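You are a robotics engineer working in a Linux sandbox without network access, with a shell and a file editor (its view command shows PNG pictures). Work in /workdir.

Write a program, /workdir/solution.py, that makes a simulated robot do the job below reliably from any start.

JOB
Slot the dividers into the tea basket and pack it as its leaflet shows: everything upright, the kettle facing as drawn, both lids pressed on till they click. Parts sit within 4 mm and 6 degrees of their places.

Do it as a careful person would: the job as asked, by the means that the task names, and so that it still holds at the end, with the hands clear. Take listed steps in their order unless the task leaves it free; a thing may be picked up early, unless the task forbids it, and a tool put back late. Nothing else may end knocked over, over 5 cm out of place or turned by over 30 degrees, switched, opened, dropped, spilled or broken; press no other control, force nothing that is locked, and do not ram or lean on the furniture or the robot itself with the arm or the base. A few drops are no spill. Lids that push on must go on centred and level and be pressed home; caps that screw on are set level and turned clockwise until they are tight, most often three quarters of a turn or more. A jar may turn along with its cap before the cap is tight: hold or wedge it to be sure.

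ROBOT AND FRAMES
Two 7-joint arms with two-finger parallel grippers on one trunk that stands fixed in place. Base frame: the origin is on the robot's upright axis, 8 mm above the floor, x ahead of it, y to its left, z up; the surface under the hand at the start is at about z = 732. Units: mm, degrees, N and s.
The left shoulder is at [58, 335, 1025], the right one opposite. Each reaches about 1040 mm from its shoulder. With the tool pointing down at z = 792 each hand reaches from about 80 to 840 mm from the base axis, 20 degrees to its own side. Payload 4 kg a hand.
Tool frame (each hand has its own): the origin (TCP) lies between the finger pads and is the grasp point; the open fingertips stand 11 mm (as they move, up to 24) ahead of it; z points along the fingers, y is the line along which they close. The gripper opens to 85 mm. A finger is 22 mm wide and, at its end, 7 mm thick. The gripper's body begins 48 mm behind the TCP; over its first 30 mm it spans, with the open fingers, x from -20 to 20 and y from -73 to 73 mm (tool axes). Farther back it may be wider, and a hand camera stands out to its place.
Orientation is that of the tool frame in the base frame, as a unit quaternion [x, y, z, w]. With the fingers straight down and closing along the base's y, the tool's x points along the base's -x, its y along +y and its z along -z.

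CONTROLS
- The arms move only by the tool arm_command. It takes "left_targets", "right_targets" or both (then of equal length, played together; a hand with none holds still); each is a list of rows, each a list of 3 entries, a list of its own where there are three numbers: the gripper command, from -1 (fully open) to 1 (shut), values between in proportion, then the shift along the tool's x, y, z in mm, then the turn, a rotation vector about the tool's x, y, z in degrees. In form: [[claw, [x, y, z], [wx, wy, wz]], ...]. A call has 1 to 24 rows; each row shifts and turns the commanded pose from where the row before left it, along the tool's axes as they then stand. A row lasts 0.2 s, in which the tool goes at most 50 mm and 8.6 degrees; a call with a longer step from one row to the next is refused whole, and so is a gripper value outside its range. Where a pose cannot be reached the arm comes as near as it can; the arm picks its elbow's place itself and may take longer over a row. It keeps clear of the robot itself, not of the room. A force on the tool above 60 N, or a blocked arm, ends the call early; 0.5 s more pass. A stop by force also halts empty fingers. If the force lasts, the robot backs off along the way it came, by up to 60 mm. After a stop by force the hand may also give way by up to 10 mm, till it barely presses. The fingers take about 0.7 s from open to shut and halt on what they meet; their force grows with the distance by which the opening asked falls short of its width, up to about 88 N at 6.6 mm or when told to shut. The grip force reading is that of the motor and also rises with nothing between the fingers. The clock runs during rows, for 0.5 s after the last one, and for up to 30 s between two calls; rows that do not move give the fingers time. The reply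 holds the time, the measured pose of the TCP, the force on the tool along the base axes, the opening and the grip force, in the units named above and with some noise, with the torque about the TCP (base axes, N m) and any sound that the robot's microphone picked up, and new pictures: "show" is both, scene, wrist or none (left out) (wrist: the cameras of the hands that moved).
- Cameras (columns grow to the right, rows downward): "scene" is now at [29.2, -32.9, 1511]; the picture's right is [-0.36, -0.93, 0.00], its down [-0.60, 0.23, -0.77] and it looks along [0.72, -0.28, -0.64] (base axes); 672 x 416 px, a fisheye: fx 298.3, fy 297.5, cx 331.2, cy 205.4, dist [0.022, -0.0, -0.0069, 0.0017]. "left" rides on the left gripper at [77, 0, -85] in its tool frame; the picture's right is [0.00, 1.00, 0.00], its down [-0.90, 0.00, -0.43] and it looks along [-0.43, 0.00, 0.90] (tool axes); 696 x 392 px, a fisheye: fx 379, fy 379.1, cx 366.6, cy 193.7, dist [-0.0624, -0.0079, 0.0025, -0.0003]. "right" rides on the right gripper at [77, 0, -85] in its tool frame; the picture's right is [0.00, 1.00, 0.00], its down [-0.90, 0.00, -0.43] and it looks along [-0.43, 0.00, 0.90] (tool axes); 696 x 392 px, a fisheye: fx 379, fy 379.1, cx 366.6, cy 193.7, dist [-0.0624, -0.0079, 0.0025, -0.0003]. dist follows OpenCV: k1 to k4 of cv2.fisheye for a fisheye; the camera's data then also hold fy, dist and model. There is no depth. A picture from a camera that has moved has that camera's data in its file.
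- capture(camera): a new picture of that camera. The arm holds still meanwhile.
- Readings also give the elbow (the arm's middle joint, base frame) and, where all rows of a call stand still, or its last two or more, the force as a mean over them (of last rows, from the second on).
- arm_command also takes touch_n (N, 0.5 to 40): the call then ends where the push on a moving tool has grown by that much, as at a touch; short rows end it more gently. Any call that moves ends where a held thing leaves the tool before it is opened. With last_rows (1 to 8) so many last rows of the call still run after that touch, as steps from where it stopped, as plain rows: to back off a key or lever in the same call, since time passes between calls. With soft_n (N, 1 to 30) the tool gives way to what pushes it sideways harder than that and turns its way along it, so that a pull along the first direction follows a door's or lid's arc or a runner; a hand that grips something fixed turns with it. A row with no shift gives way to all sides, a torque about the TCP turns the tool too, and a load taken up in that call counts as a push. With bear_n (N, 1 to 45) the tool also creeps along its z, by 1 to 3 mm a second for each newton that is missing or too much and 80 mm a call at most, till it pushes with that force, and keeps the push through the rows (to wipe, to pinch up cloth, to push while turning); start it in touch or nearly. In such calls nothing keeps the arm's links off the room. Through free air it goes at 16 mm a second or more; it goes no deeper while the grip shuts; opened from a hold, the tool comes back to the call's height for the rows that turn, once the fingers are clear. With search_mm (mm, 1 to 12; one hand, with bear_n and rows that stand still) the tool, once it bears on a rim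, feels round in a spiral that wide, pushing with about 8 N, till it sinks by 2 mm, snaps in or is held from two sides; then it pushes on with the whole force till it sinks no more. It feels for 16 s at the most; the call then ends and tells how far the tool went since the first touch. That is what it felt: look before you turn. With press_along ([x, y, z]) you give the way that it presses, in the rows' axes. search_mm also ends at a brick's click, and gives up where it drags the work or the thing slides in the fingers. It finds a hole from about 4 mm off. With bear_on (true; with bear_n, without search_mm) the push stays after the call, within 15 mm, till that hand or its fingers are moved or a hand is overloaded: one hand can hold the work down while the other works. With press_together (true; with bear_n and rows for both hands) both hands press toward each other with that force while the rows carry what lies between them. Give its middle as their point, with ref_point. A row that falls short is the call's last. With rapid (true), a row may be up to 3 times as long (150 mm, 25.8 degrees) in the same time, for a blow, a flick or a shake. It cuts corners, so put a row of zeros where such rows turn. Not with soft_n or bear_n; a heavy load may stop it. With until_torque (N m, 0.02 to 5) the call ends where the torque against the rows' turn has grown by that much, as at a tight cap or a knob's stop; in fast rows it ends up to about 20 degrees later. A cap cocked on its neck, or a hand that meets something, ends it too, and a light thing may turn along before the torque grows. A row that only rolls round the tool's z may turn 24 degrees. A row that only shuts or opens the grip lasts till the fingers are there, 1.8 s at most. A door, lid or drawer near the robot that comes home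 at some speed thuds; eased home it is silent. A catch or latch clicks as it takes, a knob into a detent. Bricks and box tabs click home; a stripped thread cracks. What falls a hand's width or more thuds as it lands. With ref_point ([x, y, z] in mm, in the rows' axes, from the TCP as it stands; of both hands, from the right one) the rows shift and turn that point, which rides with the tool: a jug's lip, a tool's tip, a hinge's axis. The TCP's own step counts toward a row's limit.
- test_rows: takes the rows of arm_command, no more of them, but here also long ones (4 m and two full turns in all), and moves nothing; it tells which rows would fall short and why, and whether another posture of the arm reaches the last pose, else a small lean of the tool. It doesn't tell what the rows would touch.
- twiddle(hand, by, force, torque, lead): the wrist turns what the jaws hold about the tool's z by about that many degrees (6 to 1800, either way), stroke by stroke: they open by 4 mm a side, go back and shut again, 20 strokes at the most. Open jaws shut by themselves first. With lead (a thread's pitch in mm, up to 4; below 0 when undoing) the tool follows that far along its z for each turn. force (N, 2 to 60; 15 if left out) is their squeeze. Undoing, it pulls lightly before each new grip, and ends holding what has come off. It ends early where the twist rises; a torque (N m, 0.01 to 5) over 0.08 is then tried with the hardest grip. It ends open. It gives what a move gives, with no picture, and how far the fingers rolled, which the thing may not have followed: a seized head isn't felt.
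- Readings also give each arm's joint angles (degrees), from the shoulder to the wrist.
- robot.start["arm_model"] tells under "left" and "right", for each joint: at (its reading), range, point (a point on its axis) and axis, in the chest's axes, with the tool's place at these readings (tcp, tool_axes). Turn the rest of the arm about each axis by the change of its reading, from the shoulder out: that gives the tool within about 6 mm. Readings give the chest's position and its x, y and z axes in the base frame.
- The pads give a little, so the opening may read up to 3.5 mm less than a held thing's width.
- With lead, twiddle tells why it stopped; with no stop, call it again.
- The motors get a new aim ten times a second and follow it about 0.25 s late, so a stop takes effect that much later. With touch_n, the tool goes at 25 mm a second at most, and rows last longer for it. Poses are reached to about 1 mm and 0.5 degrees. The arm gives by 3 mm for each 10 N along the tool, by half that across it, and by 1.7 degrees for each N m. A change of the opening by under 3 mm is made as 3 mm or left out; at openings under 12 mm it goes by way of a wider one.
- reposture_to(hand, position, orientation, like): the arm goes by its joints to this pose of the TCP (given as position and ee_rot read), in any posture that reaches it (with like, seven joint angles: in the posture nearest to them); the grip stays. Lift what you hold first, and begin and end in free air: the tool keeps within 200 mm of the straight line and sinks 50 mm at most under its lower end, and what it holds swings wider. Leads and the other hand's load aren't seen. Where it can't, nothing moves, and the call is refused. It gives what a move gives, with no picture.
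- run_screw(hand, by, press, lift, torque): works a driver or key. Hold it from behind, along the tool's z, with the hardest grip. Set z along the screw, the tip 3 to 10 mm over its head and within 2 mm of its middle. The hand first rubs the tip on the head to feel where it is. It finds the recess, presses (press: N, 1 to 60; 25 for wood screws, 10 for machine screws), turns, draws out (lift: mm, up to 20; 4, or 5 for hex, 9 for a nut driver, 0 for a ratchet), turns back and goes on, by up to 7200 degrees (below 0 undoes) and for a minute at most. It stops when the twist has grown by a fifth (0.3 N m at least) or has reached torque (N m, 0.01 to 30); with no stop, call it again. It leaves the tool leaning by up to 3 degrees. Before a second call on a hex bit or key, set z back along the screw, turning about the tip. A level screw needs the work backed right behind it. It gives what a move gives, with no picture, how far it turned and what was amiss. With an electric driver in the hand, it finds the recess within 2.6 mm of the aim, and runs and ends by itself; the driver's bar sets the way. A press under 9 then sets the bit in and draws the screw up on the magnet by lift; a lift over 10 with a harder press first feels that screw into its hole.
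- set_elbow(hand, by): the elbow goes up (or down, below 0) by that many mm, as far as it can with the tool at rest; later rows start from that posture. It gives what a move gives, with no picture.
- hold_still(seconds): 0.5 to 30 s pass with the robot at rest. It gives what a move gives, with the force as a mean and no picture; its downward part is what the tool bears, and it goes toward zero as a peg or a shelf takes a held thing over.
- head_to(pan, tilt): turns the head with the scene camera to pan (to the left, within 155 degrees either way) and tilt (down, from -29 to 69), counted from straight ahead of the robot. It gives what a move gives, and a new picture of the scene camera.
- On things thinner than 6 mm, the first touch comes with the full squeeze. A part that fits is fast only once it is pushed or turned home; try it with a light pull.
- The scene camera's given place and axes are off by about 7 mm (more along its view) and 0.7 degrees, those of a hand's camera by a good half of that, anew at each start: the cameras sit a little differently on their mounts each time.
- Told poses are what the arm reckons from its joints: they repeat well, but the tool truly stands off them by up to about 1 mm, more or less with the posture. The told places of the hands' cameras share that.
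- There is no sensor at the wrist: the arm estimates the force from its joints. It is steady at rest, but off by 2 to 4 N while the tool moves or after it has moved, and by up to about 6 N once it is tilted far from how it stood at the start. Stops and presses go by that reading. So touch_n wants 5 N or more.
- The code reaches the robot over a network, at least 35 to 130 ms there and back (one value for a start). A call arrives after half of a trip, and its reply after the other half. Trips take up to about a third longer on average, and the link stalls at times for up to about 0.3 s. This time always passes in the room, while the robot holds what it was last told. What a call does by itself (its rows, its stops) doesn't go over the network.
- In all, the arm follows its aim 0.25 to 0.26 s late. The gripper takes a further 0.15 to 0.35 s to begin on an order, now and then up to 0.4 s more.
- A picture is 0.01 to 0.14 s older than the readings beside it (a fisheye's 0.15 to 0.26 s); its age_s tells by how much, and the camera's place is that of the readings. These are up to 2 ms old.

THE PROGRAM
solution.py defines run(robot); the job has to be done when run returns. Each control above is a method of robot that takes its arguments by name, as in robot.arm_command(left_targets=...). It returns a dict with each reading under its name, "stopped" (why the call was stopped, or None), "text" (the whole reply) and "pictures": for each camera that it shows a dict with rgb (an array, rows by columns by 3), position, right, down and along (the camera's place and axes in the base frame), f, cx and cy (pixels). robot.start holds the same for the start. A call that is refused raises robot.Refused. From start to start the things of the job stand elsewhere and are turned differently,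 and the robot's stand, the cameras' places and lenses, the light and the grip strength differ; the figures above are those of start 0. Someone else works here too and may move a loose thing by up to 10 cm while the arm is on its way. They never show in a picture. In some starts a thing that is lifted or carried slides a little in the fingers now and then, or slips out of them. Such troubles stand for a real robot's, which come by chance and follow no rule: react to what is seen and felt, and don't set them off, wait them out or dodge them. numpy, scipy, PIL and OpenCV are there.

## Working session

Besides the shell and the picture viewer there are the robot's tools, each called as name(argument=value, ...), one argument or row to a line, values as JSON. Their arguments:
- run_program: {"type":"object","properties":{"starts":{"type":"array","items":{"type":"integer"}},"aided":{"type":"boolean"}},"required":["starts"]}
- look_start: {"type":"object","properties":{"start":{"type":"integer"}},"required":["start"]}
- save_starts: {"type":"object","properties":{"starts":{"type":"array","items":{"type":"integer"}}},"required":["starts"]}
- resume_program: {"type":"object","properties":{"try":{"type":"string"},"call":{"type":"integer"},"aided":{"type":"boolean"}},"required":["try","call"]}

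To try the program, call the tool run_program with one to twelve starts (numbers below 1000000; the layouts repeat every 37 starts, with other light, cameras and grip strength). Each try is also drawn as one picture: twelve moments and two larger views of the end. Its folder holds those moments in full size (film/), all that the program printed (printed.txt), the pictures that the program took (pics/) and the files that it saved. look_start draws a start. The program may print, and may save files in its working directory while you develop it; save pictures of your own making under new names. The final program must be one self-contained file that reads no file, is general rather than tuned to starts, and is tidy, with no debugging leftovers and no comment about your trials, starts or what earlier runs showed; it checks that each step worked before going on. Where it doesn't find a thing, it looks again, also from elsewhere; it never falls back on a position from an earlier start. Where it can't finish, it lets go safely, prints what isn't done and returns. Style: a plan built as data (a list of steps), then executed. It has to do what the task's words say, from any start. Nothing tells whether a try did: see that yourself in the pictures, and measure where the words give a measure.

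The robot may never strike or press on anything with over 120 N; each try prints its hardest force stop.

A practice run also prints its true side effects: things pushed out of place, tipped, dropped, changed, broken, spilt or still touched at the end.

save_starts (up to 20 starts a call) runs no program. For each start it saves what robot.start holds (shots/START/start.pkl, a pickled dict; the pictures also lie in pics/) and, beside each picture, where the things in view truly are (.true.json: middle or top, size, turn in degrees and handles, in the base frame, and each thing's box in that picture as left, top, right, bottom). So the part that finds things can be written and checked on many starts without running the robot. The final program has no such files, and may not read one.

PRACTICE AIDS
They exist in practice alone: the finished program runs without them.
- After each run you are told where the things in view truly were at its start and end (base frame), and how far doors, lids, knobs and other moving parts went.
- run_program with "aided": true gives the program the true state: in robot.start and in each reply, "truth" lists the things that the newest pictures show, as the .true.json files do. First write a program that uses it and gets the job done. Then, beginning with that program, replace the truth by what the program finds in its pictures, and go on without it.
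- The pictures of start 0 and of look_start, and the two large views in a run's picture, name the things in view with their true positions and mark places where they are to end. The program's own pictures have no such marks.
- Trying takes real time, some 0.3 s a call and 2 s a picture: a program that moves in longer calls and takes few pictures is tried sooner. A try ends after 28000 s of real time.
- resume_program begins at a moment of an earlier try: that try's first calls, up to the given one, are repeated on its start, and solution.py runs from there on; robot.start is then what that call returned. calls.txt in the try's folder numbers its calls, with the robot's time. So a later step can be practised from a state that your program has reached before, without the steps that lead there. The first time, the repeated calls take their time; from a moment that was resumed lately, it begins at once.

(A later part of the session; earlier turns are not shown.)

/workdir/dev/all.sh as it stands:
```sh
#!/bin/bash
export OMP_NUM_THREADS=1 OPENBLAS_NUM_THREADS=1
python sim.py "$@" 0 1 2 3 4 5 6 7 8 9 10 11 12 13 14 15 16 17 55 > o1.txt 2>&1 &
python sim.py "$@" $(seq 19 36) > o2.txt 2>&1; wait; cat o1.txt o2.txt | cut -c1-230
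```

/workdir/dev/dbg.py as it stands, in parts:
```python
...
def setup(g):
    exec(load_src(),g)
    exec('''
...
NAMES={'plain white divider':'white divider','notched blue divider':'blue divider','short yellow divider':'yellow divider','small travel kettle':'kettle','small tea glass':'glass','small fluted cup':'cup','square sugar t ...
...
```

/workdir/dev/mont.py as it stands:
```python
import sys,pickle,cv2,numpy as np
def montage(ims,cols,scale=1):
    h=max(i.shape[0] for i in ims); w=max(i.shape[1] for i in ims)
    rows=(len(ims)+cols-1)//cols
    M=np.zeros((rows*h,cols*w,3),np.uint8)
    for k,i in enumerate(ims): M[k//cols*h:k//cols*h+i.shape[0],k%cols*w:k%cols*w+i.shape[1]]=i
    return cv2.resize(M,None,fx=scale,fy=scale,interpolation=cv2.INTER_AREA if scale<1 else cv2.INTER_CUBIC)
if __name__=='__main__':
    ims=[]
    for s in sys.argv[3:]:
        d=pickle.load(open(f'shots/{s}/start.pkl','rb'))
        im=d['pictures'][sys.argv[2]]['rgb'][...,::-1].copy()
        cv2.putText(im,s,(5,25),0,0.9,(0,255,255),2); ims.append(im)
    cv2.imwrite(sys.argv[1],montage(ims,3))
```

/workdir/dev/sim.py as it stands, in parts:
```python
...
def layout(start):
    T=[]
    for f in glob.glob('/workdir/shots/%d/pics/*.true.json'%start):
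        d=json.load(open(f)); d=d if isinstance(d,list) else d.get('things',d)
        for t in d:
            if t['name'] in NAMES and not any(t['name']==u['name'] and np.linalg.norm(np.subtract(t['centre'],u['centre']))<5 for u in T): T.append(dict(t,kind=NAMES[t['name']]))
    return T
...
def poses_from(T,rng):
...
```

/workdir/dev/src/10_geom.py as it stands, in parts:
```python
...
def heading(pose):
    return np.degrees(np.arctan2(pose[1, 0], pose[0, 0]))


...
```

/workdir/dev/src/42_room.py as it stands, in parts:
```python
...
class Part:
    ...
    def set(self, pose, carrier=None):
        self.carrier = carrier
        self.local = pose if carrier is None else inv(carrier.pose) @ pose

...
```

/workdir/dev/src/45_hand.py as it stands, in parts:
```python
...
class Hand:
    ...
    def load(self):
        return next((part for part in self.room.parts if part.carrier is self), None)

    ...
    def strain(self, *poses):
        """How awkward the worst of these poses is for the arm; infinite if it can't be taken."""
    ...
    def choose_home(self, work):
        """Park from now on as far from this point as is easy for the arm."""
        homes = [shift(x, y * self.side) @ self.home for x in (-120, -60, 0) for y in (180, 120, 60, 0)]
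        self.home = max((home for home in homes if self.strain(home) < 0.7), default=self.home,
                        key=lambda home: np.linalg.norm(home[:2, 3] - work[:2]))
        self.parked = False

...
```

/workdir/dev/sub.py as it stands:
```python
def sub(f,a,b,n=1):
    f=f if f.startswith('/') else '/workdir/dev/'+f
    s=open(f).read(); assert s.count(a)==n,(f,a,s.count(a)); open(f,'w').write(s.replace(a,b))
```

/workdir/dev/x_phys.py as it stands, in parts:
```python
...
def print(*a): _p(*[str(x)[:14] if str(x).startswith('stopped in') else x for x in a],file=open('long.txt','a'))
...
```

```bash
cd /workdir/dev; export OMP_NUM_THREADS=1; python - <<'E'
from sub import sub
sub('src/45_hand.py','self.strain(home) < 0.7','self.strain(home) < 0.8')
from dbg import *
setup(globals())
import sim
for st in [*range(18),55,*range(19,37)]:
    board,wall,L=sim.poses_from(sim.layout(st),None); d={k.name:p for k,p in L}
    print(st,d['basket'][:2,3].round(),round(heading(board)),len(L),end=' | ')
E
time ./all.sh
```

```text
0 [635. -23.] -80 16 | 1 [547.  26.] -77 16 | 2 [510. -15.] -81 15 | 3 [597. -20.] -101 15 | 4 [587.   8.] -74 16 | 5 [632.  17.] -76 16 | 6 [520. -18.] -99 16 | 7 [550.  13.] -90 16 | 8 [542.  48.] -85 16 | 9 [574. -15.] -81 16 | 10 [649. -15.] -83 16 | 11 [ 510. -165.] -99 16 | 12 [513.  12.] -85 16 | 13 [515. -51.] -99 16 | 14 [623.  52.] -89 16 | 15 [ 531. -182.] -97 16 | 16 [699.  -4.] -82 16 | 17 [548.  73.] -80 16 | 55 [548. -52.] -101 16 | 19 [614. -62.] -100 16 | 20 [497.  11.] -93 16 | 0 t37 rows1548 rep3 cup:r2L cup:r6U 
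1 t13 rows1305 rep6 
2 t13 rows1234 rep7 pink lid:r11 
3 t27 rows1421 rep8 pink lid:r15 tissue p:l4L tissue p:l4L tissue p:l4L tissue p:l4L tissue p:l4L tissue p:l4L tissue p:l4L tissue p:l4L tissue p:l4L tissue p:l4L FAIL a part keeps ending up out of place 
4 t16 rows1276 rep2 
5 t51 rows1800 rep7 sugar tu:l7U glass:r3L glass:r6U 
6 t20 rows1704 rep7 sugar tu:l2L sugar tu:l1L sugar tu:l13U pink lid:r12 
7 t11 rows1280 rep5 
8 t22 rows1244 rep8 !!glass: there is no way to move the glass !!glass: there is no way to move the glass FAIL 
9 t13 rows1431 rep5 
10 t21 rows1413 rep4 tissue p:r5L tissue p:r4L tissue p:r4L tissue p:r4L tissue p:r4L tissue p:r4L tissue p:r4L tissue p:r4L tissue p:r4L tissue p:r4L FAIL a part keeps ending up out of place 
11 t31 rows1389 rep10 cup:r2L cup:r1L cup:r10U !!pink lid: there is no way to move the pink lid !!pink lid: there is no way to move the pink lid FAIL 
12 t12 rows1454 rep5 sugar tu:l11 
13 t12 rows1245 rep6 pink lid:r11 
14 t38 rows1840 rep11 cup:r2L cup:l5U pink lid:r9 tissue p:r4L tissue p:r4L tissue p:r4L tissue p:r4L tissue p:r4L tissue p:r4L tissue p:r4L tissue p:r4L tissue p:r4L tissue p:r4L FAIL a part keeps ending up out of place 
15 t22 rows1508 rep6 tissue p:r10L tissue p:r5L tissue p:r5L tissue p:r5L tissue p:r5L tissue p:r5L tissue p:r5L tissue p:r5L tissue p:r5L tissue p:r5L FAIL a part keeps ending up out of place 
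16 t12 rows983 rep3 FAIL a part keeps ending up out of place 
17 t34 rows1663 rep6 cup:r2L cup:l8U pink lid:r10 
55 t13 rows1295 rep6 
19 t15 rows1390 rep6 pink lid:r11 
20 t13 rows1443 rep5 pink lid:r17 
Traceback (most recent call last):
  File "/workdir/dev/sim.py", line 97, in <module>
    for s in a: simulate(int(s),seed and seed*100+int(s),vb)
                ~~~~~~~~^^^^^^^^^^^^^^^^^^^^^^^^^^^^^^^^^^^^
  File "/workdir/dev/sim.py", line 53, in simulate
    rng=np.random.default_rng(seed); board,wall,L=poses_from(layout(start),rng); R=Sim(start); P=Packer(R); R.bind(P.hands); room=P.room; S=P.surveyor; ev=[]
                                                  ~~~~~~~~~~^^^^^^^^^^^^^^^^^^^
  File "/workdir/dev/sim.py", line 34, in poses_from
    b=[t for t in T if t['kind']=='board'][0]; board=shift(*b['centre'])@shift(z=5)@turn(z=b['yaw']); z0=board[2,3]; L=[]; wall=595
      ~~~~~~~~~~~~~~~~~~~~~~~~~~~~~~~~~~~~^^^
IndexError: list index out of rangeTraceback (most recent call last):
  File "<stdin>", line 7, in <module>
  File "/workdir/dev/sim.py", line 34, in poses_from
    b=[t for t in T if t['kind']=='board'][0]; board=shift(*b['centre'])@shift(z=5)@turn(z=b['yaw']); z0=board[2,3]; L=[]; wall=595
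      ~~~~~~~~~~~~~~~~~~~~~~~~~~~~~~~~~~~~^^^
IndexError: list index out of range

real	6m58.622s
user	7m22.667s
sys	0m0.584s
```

```bash
cd /workdir/dev; export OMP_NUM_THREADS=1; ls ../shots; ls ../shots/21/ ../shots/21/pics; python - <<'E'
from dbg import *
setup(globals())
import sim
for st in [*range(18),55,*range(19,37)]:
    T=sim.layout(st); 
    if len(T)<17: print(st,len(T),set(NAMES.values())-{t['kind'] for t in T})
for f in glob.glob('/workdir/shots/21/pics/*scene.true.json'):
    d=json.load(open(f)); d=d if isinstance(d,list) else d.get('things',d)
    print([t['name'] for t in d])
E
python sim.py -v 16 2>&1 | tail -20; cat summ.txt | cut -c1-200
```

```text
0
1
10
11
12
13
14
15
16
17
19
2
20
21
22
23
24
25
26
27
28
29
3
30
31
32
33
34
35
36
4
5
55
6
7
8
9
../shots/21/:
pics
start.pkl

../shots/21/pics:
000_left.json
000_left.png
000_left.true.json
000_right.json
000_right.png
000_right.true.json
000_scene.json
000_scene.png
000_scene.true.json
0 16 {'leaflet'}
1 16 {'leaflet'}
2 16 {'divider stand'}
3 16 {'divider stand'}
4 16 {'leaflet'}
5 16 {'leaflet'}
6 16 {'leaflet'}
7 16 {'leaflet'}
8 16 {'leaflet'}
9 16 {'leaflet'}
10 16 {'leaflet'}
11 16 {'leaflet'}
12 16 {'leaflet'}
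13 16 {'leaflet'}
14 16 {'leaflet'}
15 16 {'leaflet'}
16 16 {'leaflet'}
17 16 {'leaflet'}
55 16 {'leaflet'}
19 16 {'leaflet'}
20 16 {'leaflet'}
21 16 {'board'}
22 16 {'leaflet'}
23 16 {'leaflet'}
24 16 {'leaflet'}
25 16 {'leaflet'}
26 16 {'divider stand'}
27 16 {'leaflet'}
28 16 {'leaflet'}
29 16 {'leaflet'}
30 16 {'leaflet'}
31 16 {'leaflet'}
32 16 {'leaflet'}
33 16 {'leaflet'}
34 16 {'leaflet'}
35 16 {'leaflet'}
36 16 {'leaflet'}
['purple tea basket', 'short yellow divider', 'notched blue divider', 'short yellow divider', 'plain white divider', 'small travel kettle', 'small tea glass', 'small fluted cup', 'small tea glass', 'small fluted cup', 'square sugar tub', 'blue tissue pack', 'black kettle lid', 'pink tub lid', 'divider stand', 'tea basket leaflet']
white divider left 3.9 (581.2 308.4 806.3 y-172.0 t180.0) (658.6 -5.1 804.3 y-172.0 t180.0)
blue divider left 6.6 (655.5 387.1 805.9 y8.0 t165.0) (665.0 -77.9 803.9 y-172.0 t165.0)
yellow divider left 6.1 (625.7 417.5 805.9 y8.0 t165.0) (560.0 -241.7 799.9 y158.0 t165.0)
yellow divider right 0.8 (589.7 -253.7 800.3 y-22.0 t180.0) (589.7 -253.7 800.3 y-22.0 t180.0)
yellow divider right 0.8 (589.7 -253.7 800.3 y-22.0 t180.0) (589.7 -253.7 800.3 y-22.0 t180.0)
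yellow divider right 0.8 (589.7 -253.7 800.3 y-22.0 t180.0) (589.7 -253.7 800.3 y-22.0 t180.0)
yellow divider right 0.8 (589.7 -253.7 800.3 y-22.0 t180.0) (589.7 -253.7 800.3 y-22.0 t180.0)
yellow divider right 0.8 (589.7 -253.7 800.3 y-22.0 t180.0) (589.7 -253.7 800.3 y-22.0 t180.0)
yellow divider right 0.8 (589.7 -253.7 800.3 y-22.0 t180.0) (589.7 -253.7 800.3 y-22.0 t180.0)
yellow divider right 0.8 (589.7 -253.7 800.3 y-22.0 t180.0) (589.7 -253.7 800.3 y-22.0 t180.0)
yellow divider right 0.8 (589.7 -253.7 800.3 y-22.0 t180.0) (589.7 -253.7 800.3 y-22.0 t180.0)
yellow divider right 0.8 (589.7 -253.7 800.3 y-22.0 t180.0) (589.7 -253.7 800.3 y-22.0 t180.0)
16 t13 rows983 rep3 FAIL a part keeps ending up out of place 
== 0 board [598.0, -14.0, 736.0] -80.0 [860.0, 320.0, 10.0]
   purple tea basket        [635.0, -23.0, 770.0] rel [15. 35.] [336.0, 200.0, 56.0] yaw 0.0 tilt 0 [ 0. 57.]
   small fluted cup         [683.0, -523.0, 758.0] rel [516.  -5.] [56.0, 56.0, 66.0] yaw 86.0 tilt 89 [-24.  57.]
   small fluted cup         [660.0, -334.0, 775.0] rel [326.   5.] [56.0, 56.0, 66.0] yaw -19.0 tilt 0 [ 0. 67.]
   short yellow divider     [525.0, 392.0, 769.0] rel [-413.   -1.] [141.0, 3.0, 44.0] yaw 90.0 tilt 0 [ 6. 50.]
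   notched blue divider     [531.0, 359.0, 769.0] rel [-379.   -1.] [193.0, 3.0, 44.0] yaw 90.0 tilt 0 [ 6. 50.]
   short yellow divider     [537.0, 325.0, 769.0] rel [-344.   -1.] [141.0, 3.0, 44.0] yaw 90.0 tilt 0 [ 6. 50.]
   plain white divider      [543.0, 292.0, 769.0] rel [-311.   -1.] [193.0, 3.0, 44.0] yaw 90.0 tilt 0 [ 6. 50.]
   small tea glass          [746.0, -266.0, 784.0] rel [274. 102.] [56.0, 56.0, 84.0] yaw -114.0 tilt 0 [ 0. 85.]
   small tea glass          [769.0, -349.0, 784.0] rel [360. 110.] [56.0, 56.0, 84.0] yaw -180.0 tilt 0 [ 0. 85.]
   small travel kettle      [615.0, 221.0, 802.0] rel [-228.   58.] [102.0, 160.0, 121.0] yaw 0.0 tilt 0 [  0. 122.]
   black kettle lid         [413.0, 195.0, 757.0] rel [-238. -146.] [77.0, 77.0, 32.0] yaw -180.0 tilt 0 [ 0. 32.]
   pink tub lid             [478.0, -321.0, 745.0] rel [ 281. -171.] [56.0, 56.0, 13.0] yaw -82.0 tilt 14 [-10.  18.]
   blue tissue pack         [434.0, -132.0, 777.0] rel [  88. -182.] [52.0, 28.0, 80.0] yaw 59.0 tilt 14 [-10.  82.]
   divider stand            [534.0, 342.0, 750.0] rel [-362.   -1.] [126.0, 80.0, 18.0] yaw 0.0 tilt 0 [ 0. 18.]
   square sugar tub         [532.0, -462.0, 771.0] rel [ 430. -143.] [49.0, 49.0, 60.0] yaw 38.0 tilt 0 [ 0. 61.]
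== 1 board [510.0, 32.0, 745.0] -77.0 [860.0, 320.0, 10.0]
   purple tea basket        [547.0, 26.0, 778.0] rel [14. 35.] [336.0, 200.0, 56.0] yaw 0.0 tilt 0 [ 0. 57.]
   small fluted cup         [611.0, -231.0, 783.0] rel [279.  39.] [56.0, 56.0, 66.0] yaw 89.0 tilt 0 [ 0. 66.]
   small fluted cup         [613.0, -342.0, 783.0] rel [388.  16.] [56.0, 56.0, 66.0] yaw 121.0 tilt 0 [ 0. 66.]
   short yellow divider     [414.0, 434.0, 778.0] rel [-413.   -3.] [141.0, 3.0, 44.0] yaw 90.0 tilt 0 [ 6. 50.]
   notched blue divider     [422.0, 401.0, 778.0] rel [-379.   -3.] [193.0, 3.0, 44.0] yaw 90.0 tilt 0 [ 6. 50.]
   short yellow divider     [430.0, 368.0, 778.0] rel [-345.   -2.] [141.0, 3.0, 44.0] yaw 90.0 tilt 0 [ 6. 50.]
   plain white divider      [438.0, 335.0, 778.0] rel [-311.   -2.] [193.0, 3.0, 44.0] yaw 90.0 tilt 0 [ 6. 50.]
   small tea glass          [690.0, -170.0, 792.0] rel [237. 130.] [56.0, 56.0, 84.0] yaw 82.0 tilt 0 [ 0. 85.]
   small tea glass          [701.0, -292.0, 792.0] rel [359. 113.] [56.0, 56.0, 84.0] yaw -180.0 tilt 0 [ 0. 85.]
   small travel kettle      [514.0, 268.0, 811.0] rel [-229.   57.] [102.0, 160.0, 121.0] yaw 0.0 tilt 0 [  0. 121.]
   black kettle lid         [364.0, 213.0, 766.0] rel [-209. -102.] [77.0, 77.0, 32.0] yaw -180.0 tilt 0 [ 0. 32.]
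   pink tub lid             [472.0, -326.0, 757.0] rel [ 340. -118.] [56.0, 56.0, 13.0] yaw 90.0 tilt 0 [ 0. 13.]
   blue tissue pack         [381.0, -8.0, 790.0] rel [  10. -135.] [52.0, 28.0, 80.0] yaw 65.0 tilt 0 [ 0. 80.]
   divider stand            [426.0, 384.0, 759.0] rel [-362.   -3.] [126.0, 80.0, 18.0] yaw 0.0 tilt 0 [ 0. 18.]
   square sugar tub         [441.0, -209.0, 780.0] rel [ 219. -121.] [49.0, 49.0, 60.0] yaw 10.0 tilt 0 [ 0. 60.]
== 2 board [473.0, -6.0, 748.0] -81.0 [860.0, 320.0, 10.0]
   purple tea basket        [510.0, -15.0, 781.0] rel [15. 35.] [336.0, 200.0, 56.0] yaw 0.0 tilt 0 [ 0. 56.]
   small fluted cup         [513.0, -238.0, 786.0] rel [235.   3.] [56.0, 56.0, 66.0] yaw 144.0 tilt 0 [ 0. 66.]
   small fluted cup         [557.0, -327.0, 786.0] rel [330.  33.] [56.0, 56.0, 66.0] yaw 11.0 tilt 0 [ 0. 66.]
   short yellow divider     [409.0, 402.0, 781.0] rel [-413.    1.] [141.0, 3.0, 44.0] yaw 90.0 tilt 0 [ 6. 50.]
   notched blue divider     [414.0, 369.0, 781.0] rel [-380.    0.] [193.0, 3.0, 44.0] yaw 90.0 tilt 0 [ 6. 50.]
   short yellow divider     [419.0, 335.0, 781.0] rel [-345.    0.] [141.0, 3.0, 44.0] yaw 90.0 tilt 0 [ 6. 50.]
   plain white divider      [424.0, 302.0, 781.0] rel [-312.   -0.] [193.0, 3.0, 44.0] yaw 90.0 tilt 0 [ 6. 50.]
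   small tea glass          [638.0, -215.0, 795.0] rel [232. 130.] [56.0, 56.0, 84.0] yaw 171.0 tilt 0 [ 0. 84.]
   small tea glass          [638.0, -344.0, 795.0] rel [360. 110.] [56.0, 56.0, 84.0] yaw -180.0 tilt 0 [ 0. 84.]
   small travel kettle      [496.0, 229.0, 814.0] rel [-229.   59.] [102.0, 160.0, 121.0] yaw 0.0 tilt 0 [  0. 121.]
   tea basket leaflet       [807.0, -106.0, 876.0] rel [151. 314.] [420.0, 193.0, 265.0] yaw -3.0 tilt 0 [-10. 255.]
   black kettle lid         [327.0, -22.0, 769.0] rel [  -7. -147.] [77.0, 77.0, 32.0] yaw 15.0 tilt 0 [ 0. 32.]
   pink tub lid             [621.0, -443.0, 755.0] rel [455.  78.] [56.0, 56.0, 13.0] yaw -121.0 tilt 10 [-11.  15.]
   blue tissue pack         [303.0, 128.0, 793.0] rel [-159. -147.] [52.0, 28.0, 80.0] yaw 48.0 tilt 0 [ 0. 80.]
   square sugar tub         [374.0, -286.0, 783.0] rel [ 261. -142.] [49.0, 49.0, 60.0] yaw -30.0 tilt 0 [ 0. 60.]
== 3 board [541.0, 16.0, 748.0] -101.0 [860.0, 320.0, 10.0]
   purple tea basket        [597.0, -20.0, 781.0] rel [25. 62.] [336.0, 200.0, 56.0] yaw 2.0 tilt 0 [ 0. 56.]
   small fluted cup         [516.0, -293.0, 786.0] rel [308.  34.] [56.0, 56.0, 66.0] yaw -13.0 tilt 0 [ 0. 66.]
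   small fluted cup         [460.0, -404.0, 786.0] rel [428.   1.] [56.0, 56.0, 66.0] yaw -11.0 tilt 0 [ 0. 66.]
   short yellow divider     [622.0, 421.0, 781.0] rel [-413.    2.] [141.0, 3.0, 44.0] yaw 90.0 tilt 0 [ 6. 50.]
   notched blue divider     [616.0, 388.0, 781.0] rel [-379.    3.] [193.0, 3.0, 44.0] yaw 90.0 tilt 0 [ 6. 50.]
   short yellow divider     [609.0, 354.0, 781.0] rel [-345.    2.] [141.0, 3.0, 44.0] yaw 90.0 tilt 0 [ 6. 50.]
   plain white divider      [602.0, 321.0, 781.0] rel [-311.    2.] [193.0, 3.0, 44.0] yaw 90.0 tilt 0 [ 6. 50.]
   small tea glass          [609.0, -266.0, 795.0] rel [264. 121.] [56.0, 56.0, 84.0] yaw 57.0 tilt 0 [ 0. 84.]
   small tea glass          [662.0, -371.0, 780.0] rel [357. 193.] [56.0, 56.0, 84.0] yaw -133.0 tilt 62 [-26.  80.]
   small travel kettle      [644.0, 228.0, 814.0] rel [-228.   61.] [102.0, 160.0, 121.0] yaw 0.0 tilt 0 [  0. 121.]
   tea basket leaflet       [843.0, -229.0, 876.0] rel [183. 343.] [420.0, 193.0, 265.0] yaw -7.0 tilt 0 [-10. 255.]
   black kettle lid         [404.0, 45.0, 769.0] rel [  -2. -140.] [77.0, 77.0, 32.0] yaw 120.0 tilt 0 [ 0. 32.]
   pink tub lid             [309.0, -335.0, 758.0] rel [ 389. -161.] [56.0, 56.0, 13.0] yaw -49.0 tilt 15 [-12.  21.]
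   blue tissue pack         [305.0, -82.0, 757.0] rel [ 141. -213.] [52.0, 28.0, 80.0] yaw 2.0 tilt 90 [-10.  18.]
   square sugar tub         [363.0, -255.0, 783.0] rel [ 300. -123.] [49.0, 49.0, 60.0] yaw 151.0 tilt 0 [ 0. 60.]
== 4 board [549.0, 12.0, 750.0] -74.0 [860.0, 320.0, 10.0]
   purple tea basket        [587.0, 8.0, 784.0] rel [14. 35.] [336.0, 200.0, 56.0] yaw 0.0 tilt 0 [ 0. 57.]
   small fluted cup         [655.0, -245.0, 788.0] rel [276.  31.] [56.0, 56.0, 66.0] yaw -139.0 tilt 0 [ 0. 66.]
   small fluted cup         [661.0, -330.0, 788.0] rel [360.  13.] [56.0, 56.0, 66.0] yaw -180.0 tilt 0 [ 0. 66.]
   short yellow divider     [432.0, 408.0, 783.0] rel [-413.   -3.] [141.0, 3.0, 44.0] yaw 90.0 tilt 0 [ 6. 50.]
   notched blue divider     [442.0, 376.0, 783.0] rel [-379.   -3.] [193.0, 3.0, 44.0] yaw 90.0 tilt 0 [ 6. 50.]
   short yellow divider     [452.0, 343.0, 783.0] rel [-345.   -2.] [141.0, 3.0, 44.0] yaw 90.0 tilt 0 [ 6. 50.]
   plain white divider      [461.0, 311.0, 783.0] rel [-312.   -2.] [193.0, 3.0, 44.0] yaw 90.0 tilt 0 [ 6. 50.]
   small tea glass          [727.0, -201.0, 798.0] rel [254. 112.] [56.0, 56.0, 84.0] yaw -180.0 tilt 0 [ 0. 85.]
   small tea glass          [744.0, -326.0, 798.0] rel [379.  94.] [56.0, 56.0, 84.0] yaw 148.0 tilt 0 [ 0. 85.]
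   small travel kettle      [541.0, 248.0, 816.0] rel [-229.   57.] [102.0, 160.0, 121.0] yaw 0.0 tilt 0 [  0. 121.]
   black kettle lid         [392.0, 112.0, 771.0] rel [-139. -123.] [77.0, 77.0, 32.0] yaw -93.0 tilt 0 [ 0. 32.]
   pink tub lid             [578.0, -370.0, 762.0] rel [375. -77.] [56.0, 56.0, 13.0] yaw 164.0 tilt 0 [ 0. 13.]
   blue tissue pack         [471.0, -116.0, 795.0] rel [ 102. -110.] [52.0, 28.0, 80.0] yaw 104.0 tilt 0 [ 0. 80.]
   divider stand            [447.0, 360.0, 764.0] rel [-363.   -2.] [126.0, 80.0, 18.0] yaw 0.0 tilt 0 [ 0. 18.]
   square sugar tub         [546.0, -270.0, 785.0] rel [270. -81.] [49.0, 49.0, 60.0] yaw -87.0 tilt 0 [ 0. 60.]
== 5 board [595.0, 23.0, 736.0] -76.0 [860.0, 320.0, 10.0]
   purple tea basket        [632.0, 17.0, 769.0] rel [15. 34.] [336.0, 200.0, 56.0] yaw 0.0 tilt 0 [ 0. 56.]
   small fluted cup         [804.0, -278.0, 774.0] rel [343. 130.] [56.0, 56.0, 66.0] yaw -5.0 tilt 0 [ 0. 66.]
   small fluted cup         [701.0, -381.0, 774.0] rel [418.   5.] [56.0, 56.0, 66.0] yaw -85.0 tilt 0 [ 0. 66.]
   short yellow divider     [495.0, 424.0, 769.0] rel [-413.   -0.] [141.0, 3.0, 44.0] yaw 90.0 tilt 0 [ 6. 50.]
   notched blue divider     [504.0, 391.0, 769.0] rel [-379.    1.] [193.0, 3.0, 44.0] yaw 90.0 tilt 0 [ 6. 50.]
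   short yellow divider     [512.0, 358.0, 769.0] rel [-345.    1.] [141.0, 3.0, 44.0] yaw 90.0 tilt 0 [ 6. 50.]
   plain white divider      [520.0, 325.0, 769.0] rel [-311.    0.] [193.0, 3.0, 44.0] yaw 90.0 tilt 0 [ 6. 50.]
   small tea glass          [781.0, -193.0, 783.0] rel [255. 128.] [56.0, 56.0, 84.0] yaw -97.0 tilt 0 [ 0. 84.]
   small tea glass          [843.0, -443.0, 755.0] rel [512. 128.] [56.0, 56.0, 84.0] yaw 79.0 tilt 85 [-29.  57.]
   small travel kettle      [597.0, 259.0, 801.0] rel [-229.   59.] [102.0, 160.0, 121.0] yaw 0.0 tilt 0 [  0. 121.]
   black kettle lid         [382.0, 191.0, 756.0] rel [-215. -166.] [77.0, 77.0, 32.0] yaw 10.0 tilt 19 [-15.  44.]
   pink tub lid             [610.0, -379.0, 747.0] rel [394. -83.] [56.0, 56.0, 13.0] yaw 118.0 tilt 0 [ 0. 13.]
   blue tissue pack         [464.0, 57.0, 781.0] rel [ -65. -119.] [52.0, 28.0, 80.0] yaw 5.0 tilt 0 [ 0. 80.]
   divider stand            [508.0, 374.0, 750.0] rel [-362.    0.] [126.0, 80.0, 18.0] yaw 0.0 tilt 0 [ 0. 18.]
   square sugar tub         [448.0, -275.0, 754.0] rel [ 254. -215.] [49.0, 49.0, 60.0] yaw 76.0 tilt 88 [-12.  39.]
== 6 board [488.0, 2.0, 749.0] -99.0 [860.0, 320.0, 10.0]
   purple tea basket        [520.0, -18.0, 783.0] rel [15. 35.] [336.0, 200.0, 56.0] yaw 0.0 tilt 0 [ 0. 57.]
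   small fluted cup         [460.0, -252.0, 787.0] rel [255.  12.] [56.0, 56.0, 66.0] yaw -180.0 tilt 0 [ 0. 66.]
   small fluted cup         [444.0, -356.0, 787.0] rel [360.  13.] [56.0, 56.0, 66.0] yaw -180.0 tilt 0 [ 0. 66.]
   short yellow divider     [549.0, 410.0, 782.0] rel [-413.   -4.] [141.0, 3.0, 44.0] yaw 90.0 tilt 0 [ 6. 50.]
   notched blue divider     [544.0, 376.0, 782.0] rel [-378.   -3.] [193.0, 3.0, 44.0] yaw 90.0 tilt 0 [ 6. 50.]
   short yellow divider     [539.0, 343.0, 782.0] rel [-345.   -3.] [141.0, 3.0, 44.0] yaw 90.0 tilt 0 [ 6. 50.]
   plain white divider      [534.0, 309.0, 782.0] rel [-310.   -3.] [193.0, 3.0, 44.0] yaw 90.0 tilt 0 [ 6. 50.]
   small tea glass          [558.0, -267.0, 797.0] rel [255. 111.] [56.0, 56.0, 84.0] yaw -180.0 tilt 0 [ 0. 85.]
   small tea glass          [521.0, -351.0, 797.0] rel [343.  88.] [56.0, 56.0, 84.0] yaw 12.0 tilt 0 [ 0. 85.]
   small travel kettle      [580.0, 218.0, 815.0] rel [-228.   57.] [102.0, 160.0, 121.0] yaw 0.0 tilt 0 [  0. 121.]
   black kettle lid         [392.0, 231.0, 770.0] rel [-211. -131.] [77.0, 77.0, 32.0] yaw 100.0 tilt 0 [ 0. 32.]
   pink tub lid             [368.0, -425.0, 759.0] rel [441. -52.] [56.0, 56.0, 13.0] yaw -83.0 tilt 15 [-10.  19.]
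   blue tissue pack         [361.0, 78.0, 794.0] rel [ -55. -137.] [52.0, 28.0, 80.0] yaw -130.0 tilt 0 [ 0. 80.]
   divider stand            [541.0, 360.0, 763.0] rel [-362.   -4.] [126.0, 80.0, 18.0] yaw 0.0 tilt 0 [ 0. 18.]
   square sugar tub         [239.0, -267.0, 768.0] rel [ 305. -204.] [49.0, 49.0, 60.0] yaw 24.0 tilt 88 [-12.  39.]
== 7 board [515.0, 28.0, 745.0] -90.0 [860.0, 320.0, 10.0]
   purple tea basket        [550.0, 13.0, 779.0] rel [15. 35.] [336.0, 200.0, 56.0] yaw 0.0 tilt 0 [ 0. 57.]
< truncated lines 217-287 >
...89.0] rel [311. 148.] [56.0, 56.0, 84.0] yaw 118.0 tilt 0 [ 0. 84.]
   small tea glass          [563.0, -581.0, 789.0] rel [418. 152.] [56.0, 56.0, 84.0] yaw -53.0 tilt 0 [ 0. 84.]
   small travel kettle      [571.0, 72.0, 808.0] rel [-228.   58.] [102.0, 160.0, 121.0] yaw 0.0 tilt 0 [  0. 121.]
   black kettle lid         [361.0, -82.0, 763.0] rel [ -43. -125.] [77.0, 77.0, 32.0] yaw -77.0 tilt 0 [ 0. 32.]
   pink tub lid             [257.0, -457.0, 750.0] rel [ 344. -169.] [56.0, 56.0, 13.0] yaw -69.0 tilt 12 [-11.  18.]
   blue tissue pack         [356.0, -191.0, 787.0] rel [  66. -113.] [52.0, 28.0, 80.0] yaw -18.0 tilt 0 [ 0. 80.]
   divider stand            [533.0, 213.0, 756.0] rel [-361.   -2.] [126.0, 80.0, 18.0] yaw 0.0 tilt 0 [ 0. 18.]
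   square sugar tub         [336.0, -280.0, 777.0] rel [ 157. -119.] [49.0, 49.0, 60.0] yaw -122.0 tilt 0 [ 0. 60.]
== 12 board [477.0, 24.0, 754.0] -85.0 [860.0, 320.0, 10.0]
   purple tea basket        [513.0, 12.0, 787.0] rel [15. 35.] [336.0, 200.0, 56.0] yaw 0.0 tilt 0 [ 0. 56.]
   small fluted cup         [515.0, -252.0, 792.0] rel [278.  14.] [56.0, 56.0, 66.0] yaw -71.0 tilt 0 [ 0. 66.]
   small fluted cup         [546.0, -349.0, 792.0] rel [378.  36.] [56.0, 56.0, 66.0] yaw 93.0 tilt 0 [ 0. 66.]
   short yellow divider     [444.0, 436.0, 787.0] rel [-413.    3.] [141.0, 3.0, 44.0] yaw 90.0 tilt 0 [ 6. 50.]
   notched blue divider     [446.0, 402.0, 787.0] rel [-379.    2.] [193.0, 3.0, 44.0] yaw 90.0 tilt 0 [ 6. 50.]
   short yellow divider     [449.0, 368.0, 787.0] rel [-345.    2.] [141.0, 3.0, 44.0] yaw 90.0 tilt 0 [ 6. 50.]
   plain white divider      [452.0, 334.0, 787.0] rel [-311.    2.] [193.0, 3.0, 44.0] yaw 90.0 tilt 0 [ 6. 50.]
   small tea glass          [612.0, -247.0, 801.0] rel [282. 111.] [56.0, 56.0, 84.0] yaw -35.0 tilt 0 [ 0. 84.]
   small tea glass          [616.0, -326.0, 801.0] rel [361. 108.] [56.0, 56.0, 84.0] yaw -180.0 tilt 0 [ 0. 84.]
   small travel kettle      [518.0, 256.0, 819.0] rel [-228.   61.] [102.0, 160.0, 121.0] yaw 0.0 tilt 0 [  0. 121.]
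   black kettle lid         [381.0, 246.0, 775.0] rel [-230.  -76.] [77.0, 77.0, 32.0] yaw -82.0 tilt 0 [ 0. 32.]
   pink tub lid             [321.0, -109.0, 763.0] rel [ 119. -167.] [56.0, 56.0, 13.0] yaw -115.0 tilt 13 [-12.  19.]
   blue tissue pack         [368.0, 108.0, 799.0] rel [ -93. -101.] [52.0, 28.0, 80.0] yaw 14.0 tilt 0 [ 0. 80.]
   divider stand            [448.0, 385.0, 768.0] rel [-362.    3.] [126.0, 80.0, 18.0] yaw 0.0 tilt 0 [ 0. 18.]
   square sugar tub         [320.0, -317.0, 783.0] rel [ 326. -186.] [49.0, 49.0, 60.0] yaw 89.0 tilt 15 [-11.  60.]
== 13 board [483.0, -31.0, 743.0] -99.0 [860.0, 320.0, 10.0]
   purple tea basket        [515.0, -51.0, 776.0] rel [15. 35.] [336.0, 200.0, 56.0] yaw 0.0 tilt 0 [ 0. 57.]
   small fluted cup         [470.0, -317.0, 781.0] rel [285.  32.] [56.0, 56.0, 66.0] yaw -45.0 tilt 0 [ 0. 66.]
   small fluted cup         [445.0, -424.0, 781.0] rel [394.  24.] [56.0, 56.0, 66.0] yaw -129.0 tilt 0 [ 0. 66.]
   short yellow divider     [544.0, 377.0, 776.0] rel [-413.   -4.] [141.0, 3.0, 44.0] yaw 90.0 tilt 0 [ 6. 50.]
   notched blue divider     [539.0, 343.0, 776.0] rel [-378.   -3.] [193.0, 3.0, 44.0] yaw 90.0 tilt 0 [ 6. 50.]
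   short yellow divider     [534.0, 310.0, 776.0] rel [-345.   -3.] [141.0, 3.0, 44.0] yaw 90.0 tilt 0 [ 6. 50.]
   plain white divider      [529.0, 276.0, 776.0] rel [-310.   -3.] [193.0, 3.0, 44.0] yaw 90.0 tilt 0 [ 6. 50.]
   small tea glass          [590.0, -275.0, 790.0] rel [224. 144.] [56.0, 56.0, 84.0] yaw 90.0 tilt 0 [ 0. 85.]
   small tea glass          [532.0, -427.0, 790.0] rel [383. 110.] [56.0, 56.0, 84.0] yaw 176.0 tilt 0 [ 0. 85.]
   small travel kettle      [661.0, 167.0, 809.0] rel [-223.  145.] [102.0, 160.0, 121.0] yaw -2.0 tilt 0 [  0. 121.]
   black kettle lid         [390.0, 234.0, 764.0] rel [-247. -133.] [77.0, 77.0, 32.0] yaw -107.0 tilt 0 [ 0. 32.]
   pink tub lid             [298.0, -370.0, 755.0] rel [ 364. -130.] [56.0, 56.0, 13.0] yaw -20.0 tilt 0 [ 0. 13.]
   blue tissue pack         [327.0, -128.0, 788.0] rel [ 120. -139.] [52.0, 28.0, 80.0] yaw -63.0 tilt 0 [ 0. 80.]
   divider stand            [537.0, 327.0, 757.0] rel [-362.   -3.] [126.0, 80.0, 18.0] yaw 0.0 tilt 0 [ 0. 18.]
   square sugar tub         [371.0, 65.0, 778.0] rel [ -77. -126.] [49.0, 49.0, 60.0] yaw 161.0 tilt 0 [ 0. 60.]
== 14 board [587.0, 66.0, 736.0] -89.0 [860.0, 320.0, 10.0]
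   purple tea basket        [623.0, 52.0, 769.0] rel [15. 36.] [336.0, 200.0, 56.0] yaw 0.0 tilt 0 [ 0. 56.]
   small fluted cup         [601.0, -189.0, 774.0] rel [255.  10.] [56.0, 56.0, 66.0] yaw -180.0 tilt 0 [ 0. 66.]
   small fluted cup         [693.0, -441.0, 757.0] rel [509.  97.] [56.0, 56.0, 66.0] yaw -84.0 tilt 89 [-19.  51.]
   short yellow divider     [582.0, 479.0, 769.0] rel [-413.    2.] [141.0, 3.0, 44.0] yaw 90.0 tilt 0 [ 6. 50.]
   notched blue divider     [582.0, 445.0, 769.0] rel [-379.    2.] [193.0, 3.0, 44.0] yaw 90.0 tilt 0 [ 6. 50.]
   short yellow divider     [583.0, 411.0, 769.0] rel [-345.    2.] [141.0, 3.0, 44.0] yaw 90.0 tilt 0 [ 6. 50.]
   plain white divider      [583.0, 377.0, 769.0] rel [-311.    1.] [193.0, 3.0, 44.0] yaw 90.0 tilt 0 [ 6. 50.]
   small tea glass          [682.0, -211.0, 783.0] rel [279.  90.] [56.0, 56.0, 84.0] yaw -93.0 tilt 0 [ 0. 84.]
   small tea glass          [702.0, -292.0, 783.0] rel [360. 109.] [56.0, 56.0, 84.0] yaw -180.0 tilt 0 [ 0. 84.]
   small travel kettle      [643.0, 295.0, 801.0] rel [-228.   60.] [102.0, 160.0, 121.0] yaw 0.0 tilt 0 [  0. 121.]
   black kettle lid         [417.0, 380.0, 756.0] rel [-317. -164.] [77.0, 77.0, 32.0] yaw -88.0 tilt 19 [-13.  42.]
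   pink tub lid             [417.0, -275.0, 743.0] rel [ 338. -176.] [56.0, 56.0, 13.0] yaw -104.0 tilt 11 [-11.  16.]
   blue tissue pack         [369.0, 116.0, 745.0] rel [ -54. -217.] [52.0, 28.0, 80.0] yaw 8.0 tilt 90 [-10.  18.]
   divider stand            [582.0, 428.0, 750.0] rel [-362.    1.] [126.0, 80.0, 18.0] yaw 0.0 tilt 0 [ 0. 18.]
   square sugar tub         [447.0, -10.0, 771.0] rel [  74. -141.] [49.0, 49.0, 60.0] yaw -56.0 tilt 0 [ 0. 60.]
== 15 board [498.0, -163.0, 747.0] -97.0 [860.0, 320.0, 10.0]
   purple tea basket        [531.0, -182.0, 781.0] rel [15. 35.] [336.0, 200.0, 56.0] yaw 0.0 tilt 0 [ 0. 57.]
   small fluted cup         [531.0, -426.0, 786.0] rel [257.  65.] [56.0, 56.0, 66.0] yaw -109.0 tilt 0 [ 0. 67.]
   small fluted cup         [475.0, -551.0, 786.0] rel [388.  24.] [56.0, 56.0, 66.0] yaw 29.0 tilt 0 [ 0. 67.]
   short yellow divider     [547.0, 247.0, 780.0] rel [-413.   -1.] [141.0, 3.0, 44.0] yaw 90.0 tilt 0 [ 6. 50.]
   notched blue divider     [543.0, 213.0, 780.0] rel [-379.   -1.] [193.0, 3.0, 44.0] yaw 90.0 tilt 0 [ 6. 50.]
   short yellow divider     [539.0, 179.0, 780.0] rel [-344.   -1.] [141.0, 3.0, 44.0] yaw 90.0 tilt 0 [ 6. 50.]
   plain white divider      [535.0, 145.0, 780.0] rel [-310.   -1.] [193.0, 3.0, 44.0] yaw 90.0 tilt 0 [ 6. 50.]
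   small tea glass          [561.0, -696.0, 766.0] rel [521. 127.] [56.0, 56.0, 84.0] yaw 93.0 tilt 85 [-22.  51.]
   small tea glass          [580.0, -518.0, 795.0] rel [342. 125.] [56.0, 56.0, 84.0] yaw -7.0 tilt 0 [ 0. 85.]
   small travel kettle      [584.0, 56.0, 813.0] rel [-228.   59.] [102.0, 160.0, 121.0] yaw 0.0 tilt 0 [  0. 122.]
   black kettle lid         [384.0, -4.0, 768.0] rel [-144. -133.] [77.0, 77.0, 32.0] yaw -3.0 tilt 0 [ 0. 32.]
   pink tub lid             [377.0, -532.0, 759.0] rel [381. -75.] [56.0, 56.0, 13.0] yaw 113.0 tilt 0 [ 0. 13.]
   blue tissue pack         [273.0, -263.0, 756.0] rel [ 127. -211.] [52.0, 28.0, 80.0] yaw -58.0 tilt 90 [-10.  18.]
   divider stand            [541.0, 196.0, 761.0] rel [-362.   -1.] [126.0, 80.0, 18.0] yaw 0.0 tilt 0 [ 0. 18.]
   square sugar tub         [344.0, -146.0, 782.0] rel [   2. -155.] [49.0, 49.0, 60.0] yaw -141.0 tilt 0 [ 0. 60.]
== 16 board [662.0, 6.0, 749.0] -82.0 [860.0, 320.0, 10.0]
   purple tea basket        [699.0, -4.0, 782.0] rel [15. 35.] [336.0, 200.0, 56.0] yaw 0.0 tilt 0 [ 0. 56.]
   small fluted cup         [729.0, -239.0, 787.0] rel [252.  32.] [56.0, 56.0, 66.0] yaw -7.0 tilt 0 [ 0. 66.]
   small fluted cup         [720.0, -350.0, 787.0] rel [361.   8.] [56.0, 56.0, 66.0] yaw -180.0 tilt 0 [ 0. 66.]
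   short yellow divider     [608.0, 415.0, 782.0] rel [-413.    3.] [141.0, 3.0, 44.0] yaw 90.0 tilt 0 [ 6. 50.]
   notched blue divider     [612.0, 381.0, 782.0] rel [-378.    3.] [193.0, 3.0, 44.0] yaw 90.0 tilt 0 [ 6. 50.]
   short yellow divider     [616.0, 348.0, 782.0] rel [-345.    2.] [141.0, 3.0, 44.0] yaw 90.0 tilt 0 [ 6. 50.]
   plain white divider      [621.0, 314.0, 782.0] rel [-311.    2.] [193.0, 3.0, 44.0] yaw 90.0 tilt 0 [ 6. 50.]
   small tea glass          [834.0, -229.0, 796.0] rel [257. 138.] [56.0, 56.0, 84.0] yaw 9.0 tilt 0 [ 0. 84.]
   small tea glass          [833.0, -391.0, 796.0] rel [417. 114.] [56.0, 56.0, 84.0] yaw -159.0 tilt 0 [ 0. 84.]
   small travel kettle      [691.0, 240.0, 814.0] rel [-228.   61.] [102.0, 160.0, 121.0] yaw 0.0 tilt 0 [  0. 121.]
   black kettle lid         [500.0, 133.0, 770.0] rel [-148. -143.] [77.0, 77.0, 32.0] yaw -112.0 tilt 0 [ 0. 32.]
   pink tub lid             [619.0, -457.0, 755.0] rel [ 453. -107.] [56.0, 56.0, 13.0] yaw -11.0 tilt 11 [-10.  13.]
   blue tissue pack         [555.0, -378.0, 794.0] rel [ 365. -159.] [52.0, 28.0, 80.0] yaw 103.0 tilt 0 [ 0. 80.]
   divider stand            [614.0, 365.0, 763.0] rel [-362.    2.] [126.0, 80.0, 18.0] yaw 0.0 tilt 0 [ 0. 18.]
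   square sugar tub         [549.0, 28.0, 784.0] rel [ -38. -109.] [49.0, 49.0, 60.0] yaw -20.0 tilt 0 [ 0. 60.]
== 17 board [511.0, 82.0, 751.0] -80.0 [860.0, 320.0, 10.0]
   purple tea basket        [548.0, 73.0, 784.0] rel [15. 35.] [336.0, 200.0, 56.0] yaw 0.0 tilt 0 [ 0. 56.]
   small fluted cup         [565.0, -167.0, 789.0] rel [255.  10.] [56.0, 56.0, 66.0] yaw -180.0 tilt 0 [ 0. 66.]
   small fluted cup         [622.0, -420.0, 772.0] rel [514.  22.] [56.0, 56.0, 66.0] yaw -91.0 tilt 89 [-24.  57.]
   short yellow divider     [439.0, 489.0, 784.0] rel [-413.   -0.] [141.0, 3.0, 44.0] yaw 90.0 tilt 0 [ 6. 50.]
   notched blue divider     [445.0, 455.0, 784.0] rel [-379.   -0.] [193.0, 3.0, 44.0] yaw 90.0 tilt 0 [ 6. 50.]
   short yellow divider     [451.0, 422.0, 784.0] rel [-345.   -0.] [141.0, 3.0, 44.0] yaw 90.0 tilt 0 [ 6. 50.]
   plain white divider      [457.0, 388.0, 784.0] rel [-311.   -0.] [193.0, 3.0, 44.0] yaw 90.0 tilt 0 [ 6. 50.]
   small tea glass          [694.0, -126.0, 798.0] rel [237. 144.] [56.0, 56.0, 84.0] yaw 155.0 tilt 0 [ 0. 84.]
   small tea glass          [670.0, -236.0, 798.0] rel [341. 101.] [56.0, 56.0, 84.0] yaw 44.0 tilt 0 [ 0. 84.]
   small travel kettle      [530.0, 317.0, 816.0] rel [-228.   60.] [102.0, 160.0, 121.0] yaw 0.0 tilt 0 [  0. 121.]
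   black kettle lid         [320.0, 263.0, 772.0] rel [-211. -157.] [77.0, 77.0, 32.0] yaw 105.0 tilt 0 [ 0. 32.]
   pink tub lid             [415.0, -329.0, 760.0] rel [ 388. -166.] [56.0, 56.0, 13.0] yaw 155.0 tilt 13 [-12.  19.]
   blue tissue pack         [547.0, -261.0, 796.0] rel [344. -24.] [52.0, 28.0, 80.0] yaw 20.0 tilt 0 [ 0. 80.]
   divider stand            [448.0, 439.0, 765.0] rel [-363.   -0.] [126.0, 80.0, 18.0] yaw 0.0 tilt 0 [ 0. 18.]
   square sugar tub         [428.0, -115.0, 786.0] rel [ 180. -116.] [49.0, 49.0, 60.0] yaw 104.0 tilt 0 [ 0. 60.]
== 19 board [582.0, -42.0, 747.0] -100.0 [860.0, 320.0, 10.0]
   purple tea basket        [614.0, -62.0, 780.0] rel [14. 35.] [336.0, 200.0, 56.0] yaw 0.0 tilt 0 [ 0. 57.]
   small fluted cup         [564.0, -299.0, 785.0] rel [256.  27.] [56.0, 56.0, 66.0] yaw -113.0 tilt 0 [ 0. 66.]
   small fluted cup         [617.0, -399.0, 785.0] rel [345.  96.] [56.0, 56.0, 66.0] yaw 91.0 tilt 0 [ 0. 66.]
   short yellow divider     [651.0, 366.0, 780.0] rel [-414.   -3.] [141.0, 3.0, 44.0] yaw 90.0 tilt 0 [ 6. 50.]
   notched blue divider     [646.0, 332.0, 780.0] rel [-379.   -2.] [193.0, 3.0, 44.0] yaw 90.0 tilt 0 [ 6. 50.]
   short yellow divider     [640.0, 299.0, 780.0] rel [-346.   -2.] [141.0, 3.0, 44.0] yaw 90.0 tilt 0 [ 6. 50.]
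   plain white divider      [634.0, 265.0, 780.0] rel [-311.   -2.] [193.0, 3.0, 44.0] yaw 90.0 tilt 0 [ 6. 50.]
   small tea glass          [668.0, -302.0, 794.0] rel [241. 130.] [56.0, 56.0, 84.0] yaw 31.0 tilt 0 [ 0. 84.]
   small tea glass          [613.0, -471.0, 794.0] rel [417. 105.] [56.0, 56.0, 84.0] yaw -91.0 tilt 0 [ 0. 84.]
   small travel kettle      [678.0, 173.0, 813.0] rel [-228.   57.] [102.0, 160.0, 121.0] yaw 0.0 tilt 0 [  0. 121.]
   black kettle lid         [486.0, 181.0, 768.0] rel [-203. -133.] [77.0, 77.0, 32.0] yaw 149.0 tilt 0 [ 0. 32.]
   pink tub lid             [496.0, -475.0, 755.0] rel [441. -10.] [56.0, 56.0, 13.0] yaw 111.0 tilt 12 [-11.  18.]
   blue tissue pack         [434.0, 34.0, 792.0] rel [ -49. -159.] [52.0, 28.0, 80.0] yaw 19.0 tilt 0 [ 0. 80.]
   divider stand            [643.0, 315.0, 761.0] rel [-362.   -2.] [126.0, 80.0, 18.0] yaw 0.0 tilt 0 [ 0. 18.]
   square sugar tub         [432.0, -204.0, 782.0] rel [ 186. -120.] [49.0, 49.0, 60.0] yaw 111.0 tilt 0 [ 0. 60.]
== 20 board [463.0, 28.0, 753.0] -93.0 [860.0, 320.0, 10.0]
   purple tea basket        [497.0, 11.0, 786.0] rel [15. 35.] [336.0, 200.0, 56.0] yaw 0.0 tilt 0 [ 0. 56.]
   small fluted cup         [460.0, -228.0, 791.0] rel [256.  10.] [56.0, 56.0, 66.0] yaw -180.0 tilt 0 [ 0. 66.]
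   small fluted cup         [457.0, -302.0, 791.0] rel [330.  11.] [56.0, 56.0, 66.0] yaw -90.0 tilt 0 [ 0. 66.]
   short yellow divider     [485.0, 440.0, 786.0] rel [-413.    0.] [141.0, 3.0, 44.0] yaw 90.0 tilt 0 [ 6. 50.]
   notched blue divider     [484.0, 406.0, 786.0] rel [-379.    1.] [193.0, 3.0, 44.0] yaw 90.0 tilt 0 [ 6. 50.]
   short yellow divider     [482.0, 372.0, 786.0] rel [-345.    1.] [141.0, 3.0, 44.0] yaw 90.0 tilt 0 [ 6. 50.]
   plain white divider      [480.0, 338.0, 786.0] rel [-310.    1.] [193.0, 3.0, 44.0] yaw 90.0 tilt 0 [ 6. 50.]
   small tea glass          [586.0, -240.0, 800.0] rel [261. 137.] [56.0, 56.0, 84.0] yaw -162.0 tilt 0 [ 0. 84.]
   small tea glass          [554.0, -338.0, 800.0] rel [361. 110.] [56.0, 56.0, 84.0] yaw -180.0 tilt 0 [ 0. 84.]
   small travel kettle      [534.0, 252.0, 818.0] rel [-227.   59.] [102.0, 160.0, 121.0] yaw 0.0 tilt 0 [  0. 121.]
   black kettle lid         [334.0, 152.0, 774.0] rel [-117. -135.] [77.0, 77.0, 32.0] yaw 80.0 tilt 0 [ 0. 32.]
   pink tub lid             [286.0, -376.0, 762.0] rel [ 413. -156.] [56.0, 56.0, 13.0] yaw -30.0 tilt 13 [-12.  19.]
   blue tissue pack         [361.0, -250.0, 798.0] rel [283. -87.] [52.0, 28.0, 80.0] yaw 178.0 tilt 0 [ 0. 80.]
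   divider stand            [483.0, 389.0, 767.0] rel [-362.    1.] [126.0, 80.0, 18.0] yaw 0.0 tilt 0 [ 0. 18.]
   square sugar tub         [450.0, -435.0, 778.0] rel [463.  11.] [49.0, 49.0, 60.0] yaw 142.0 tilt 0 [-10.  50.]
```

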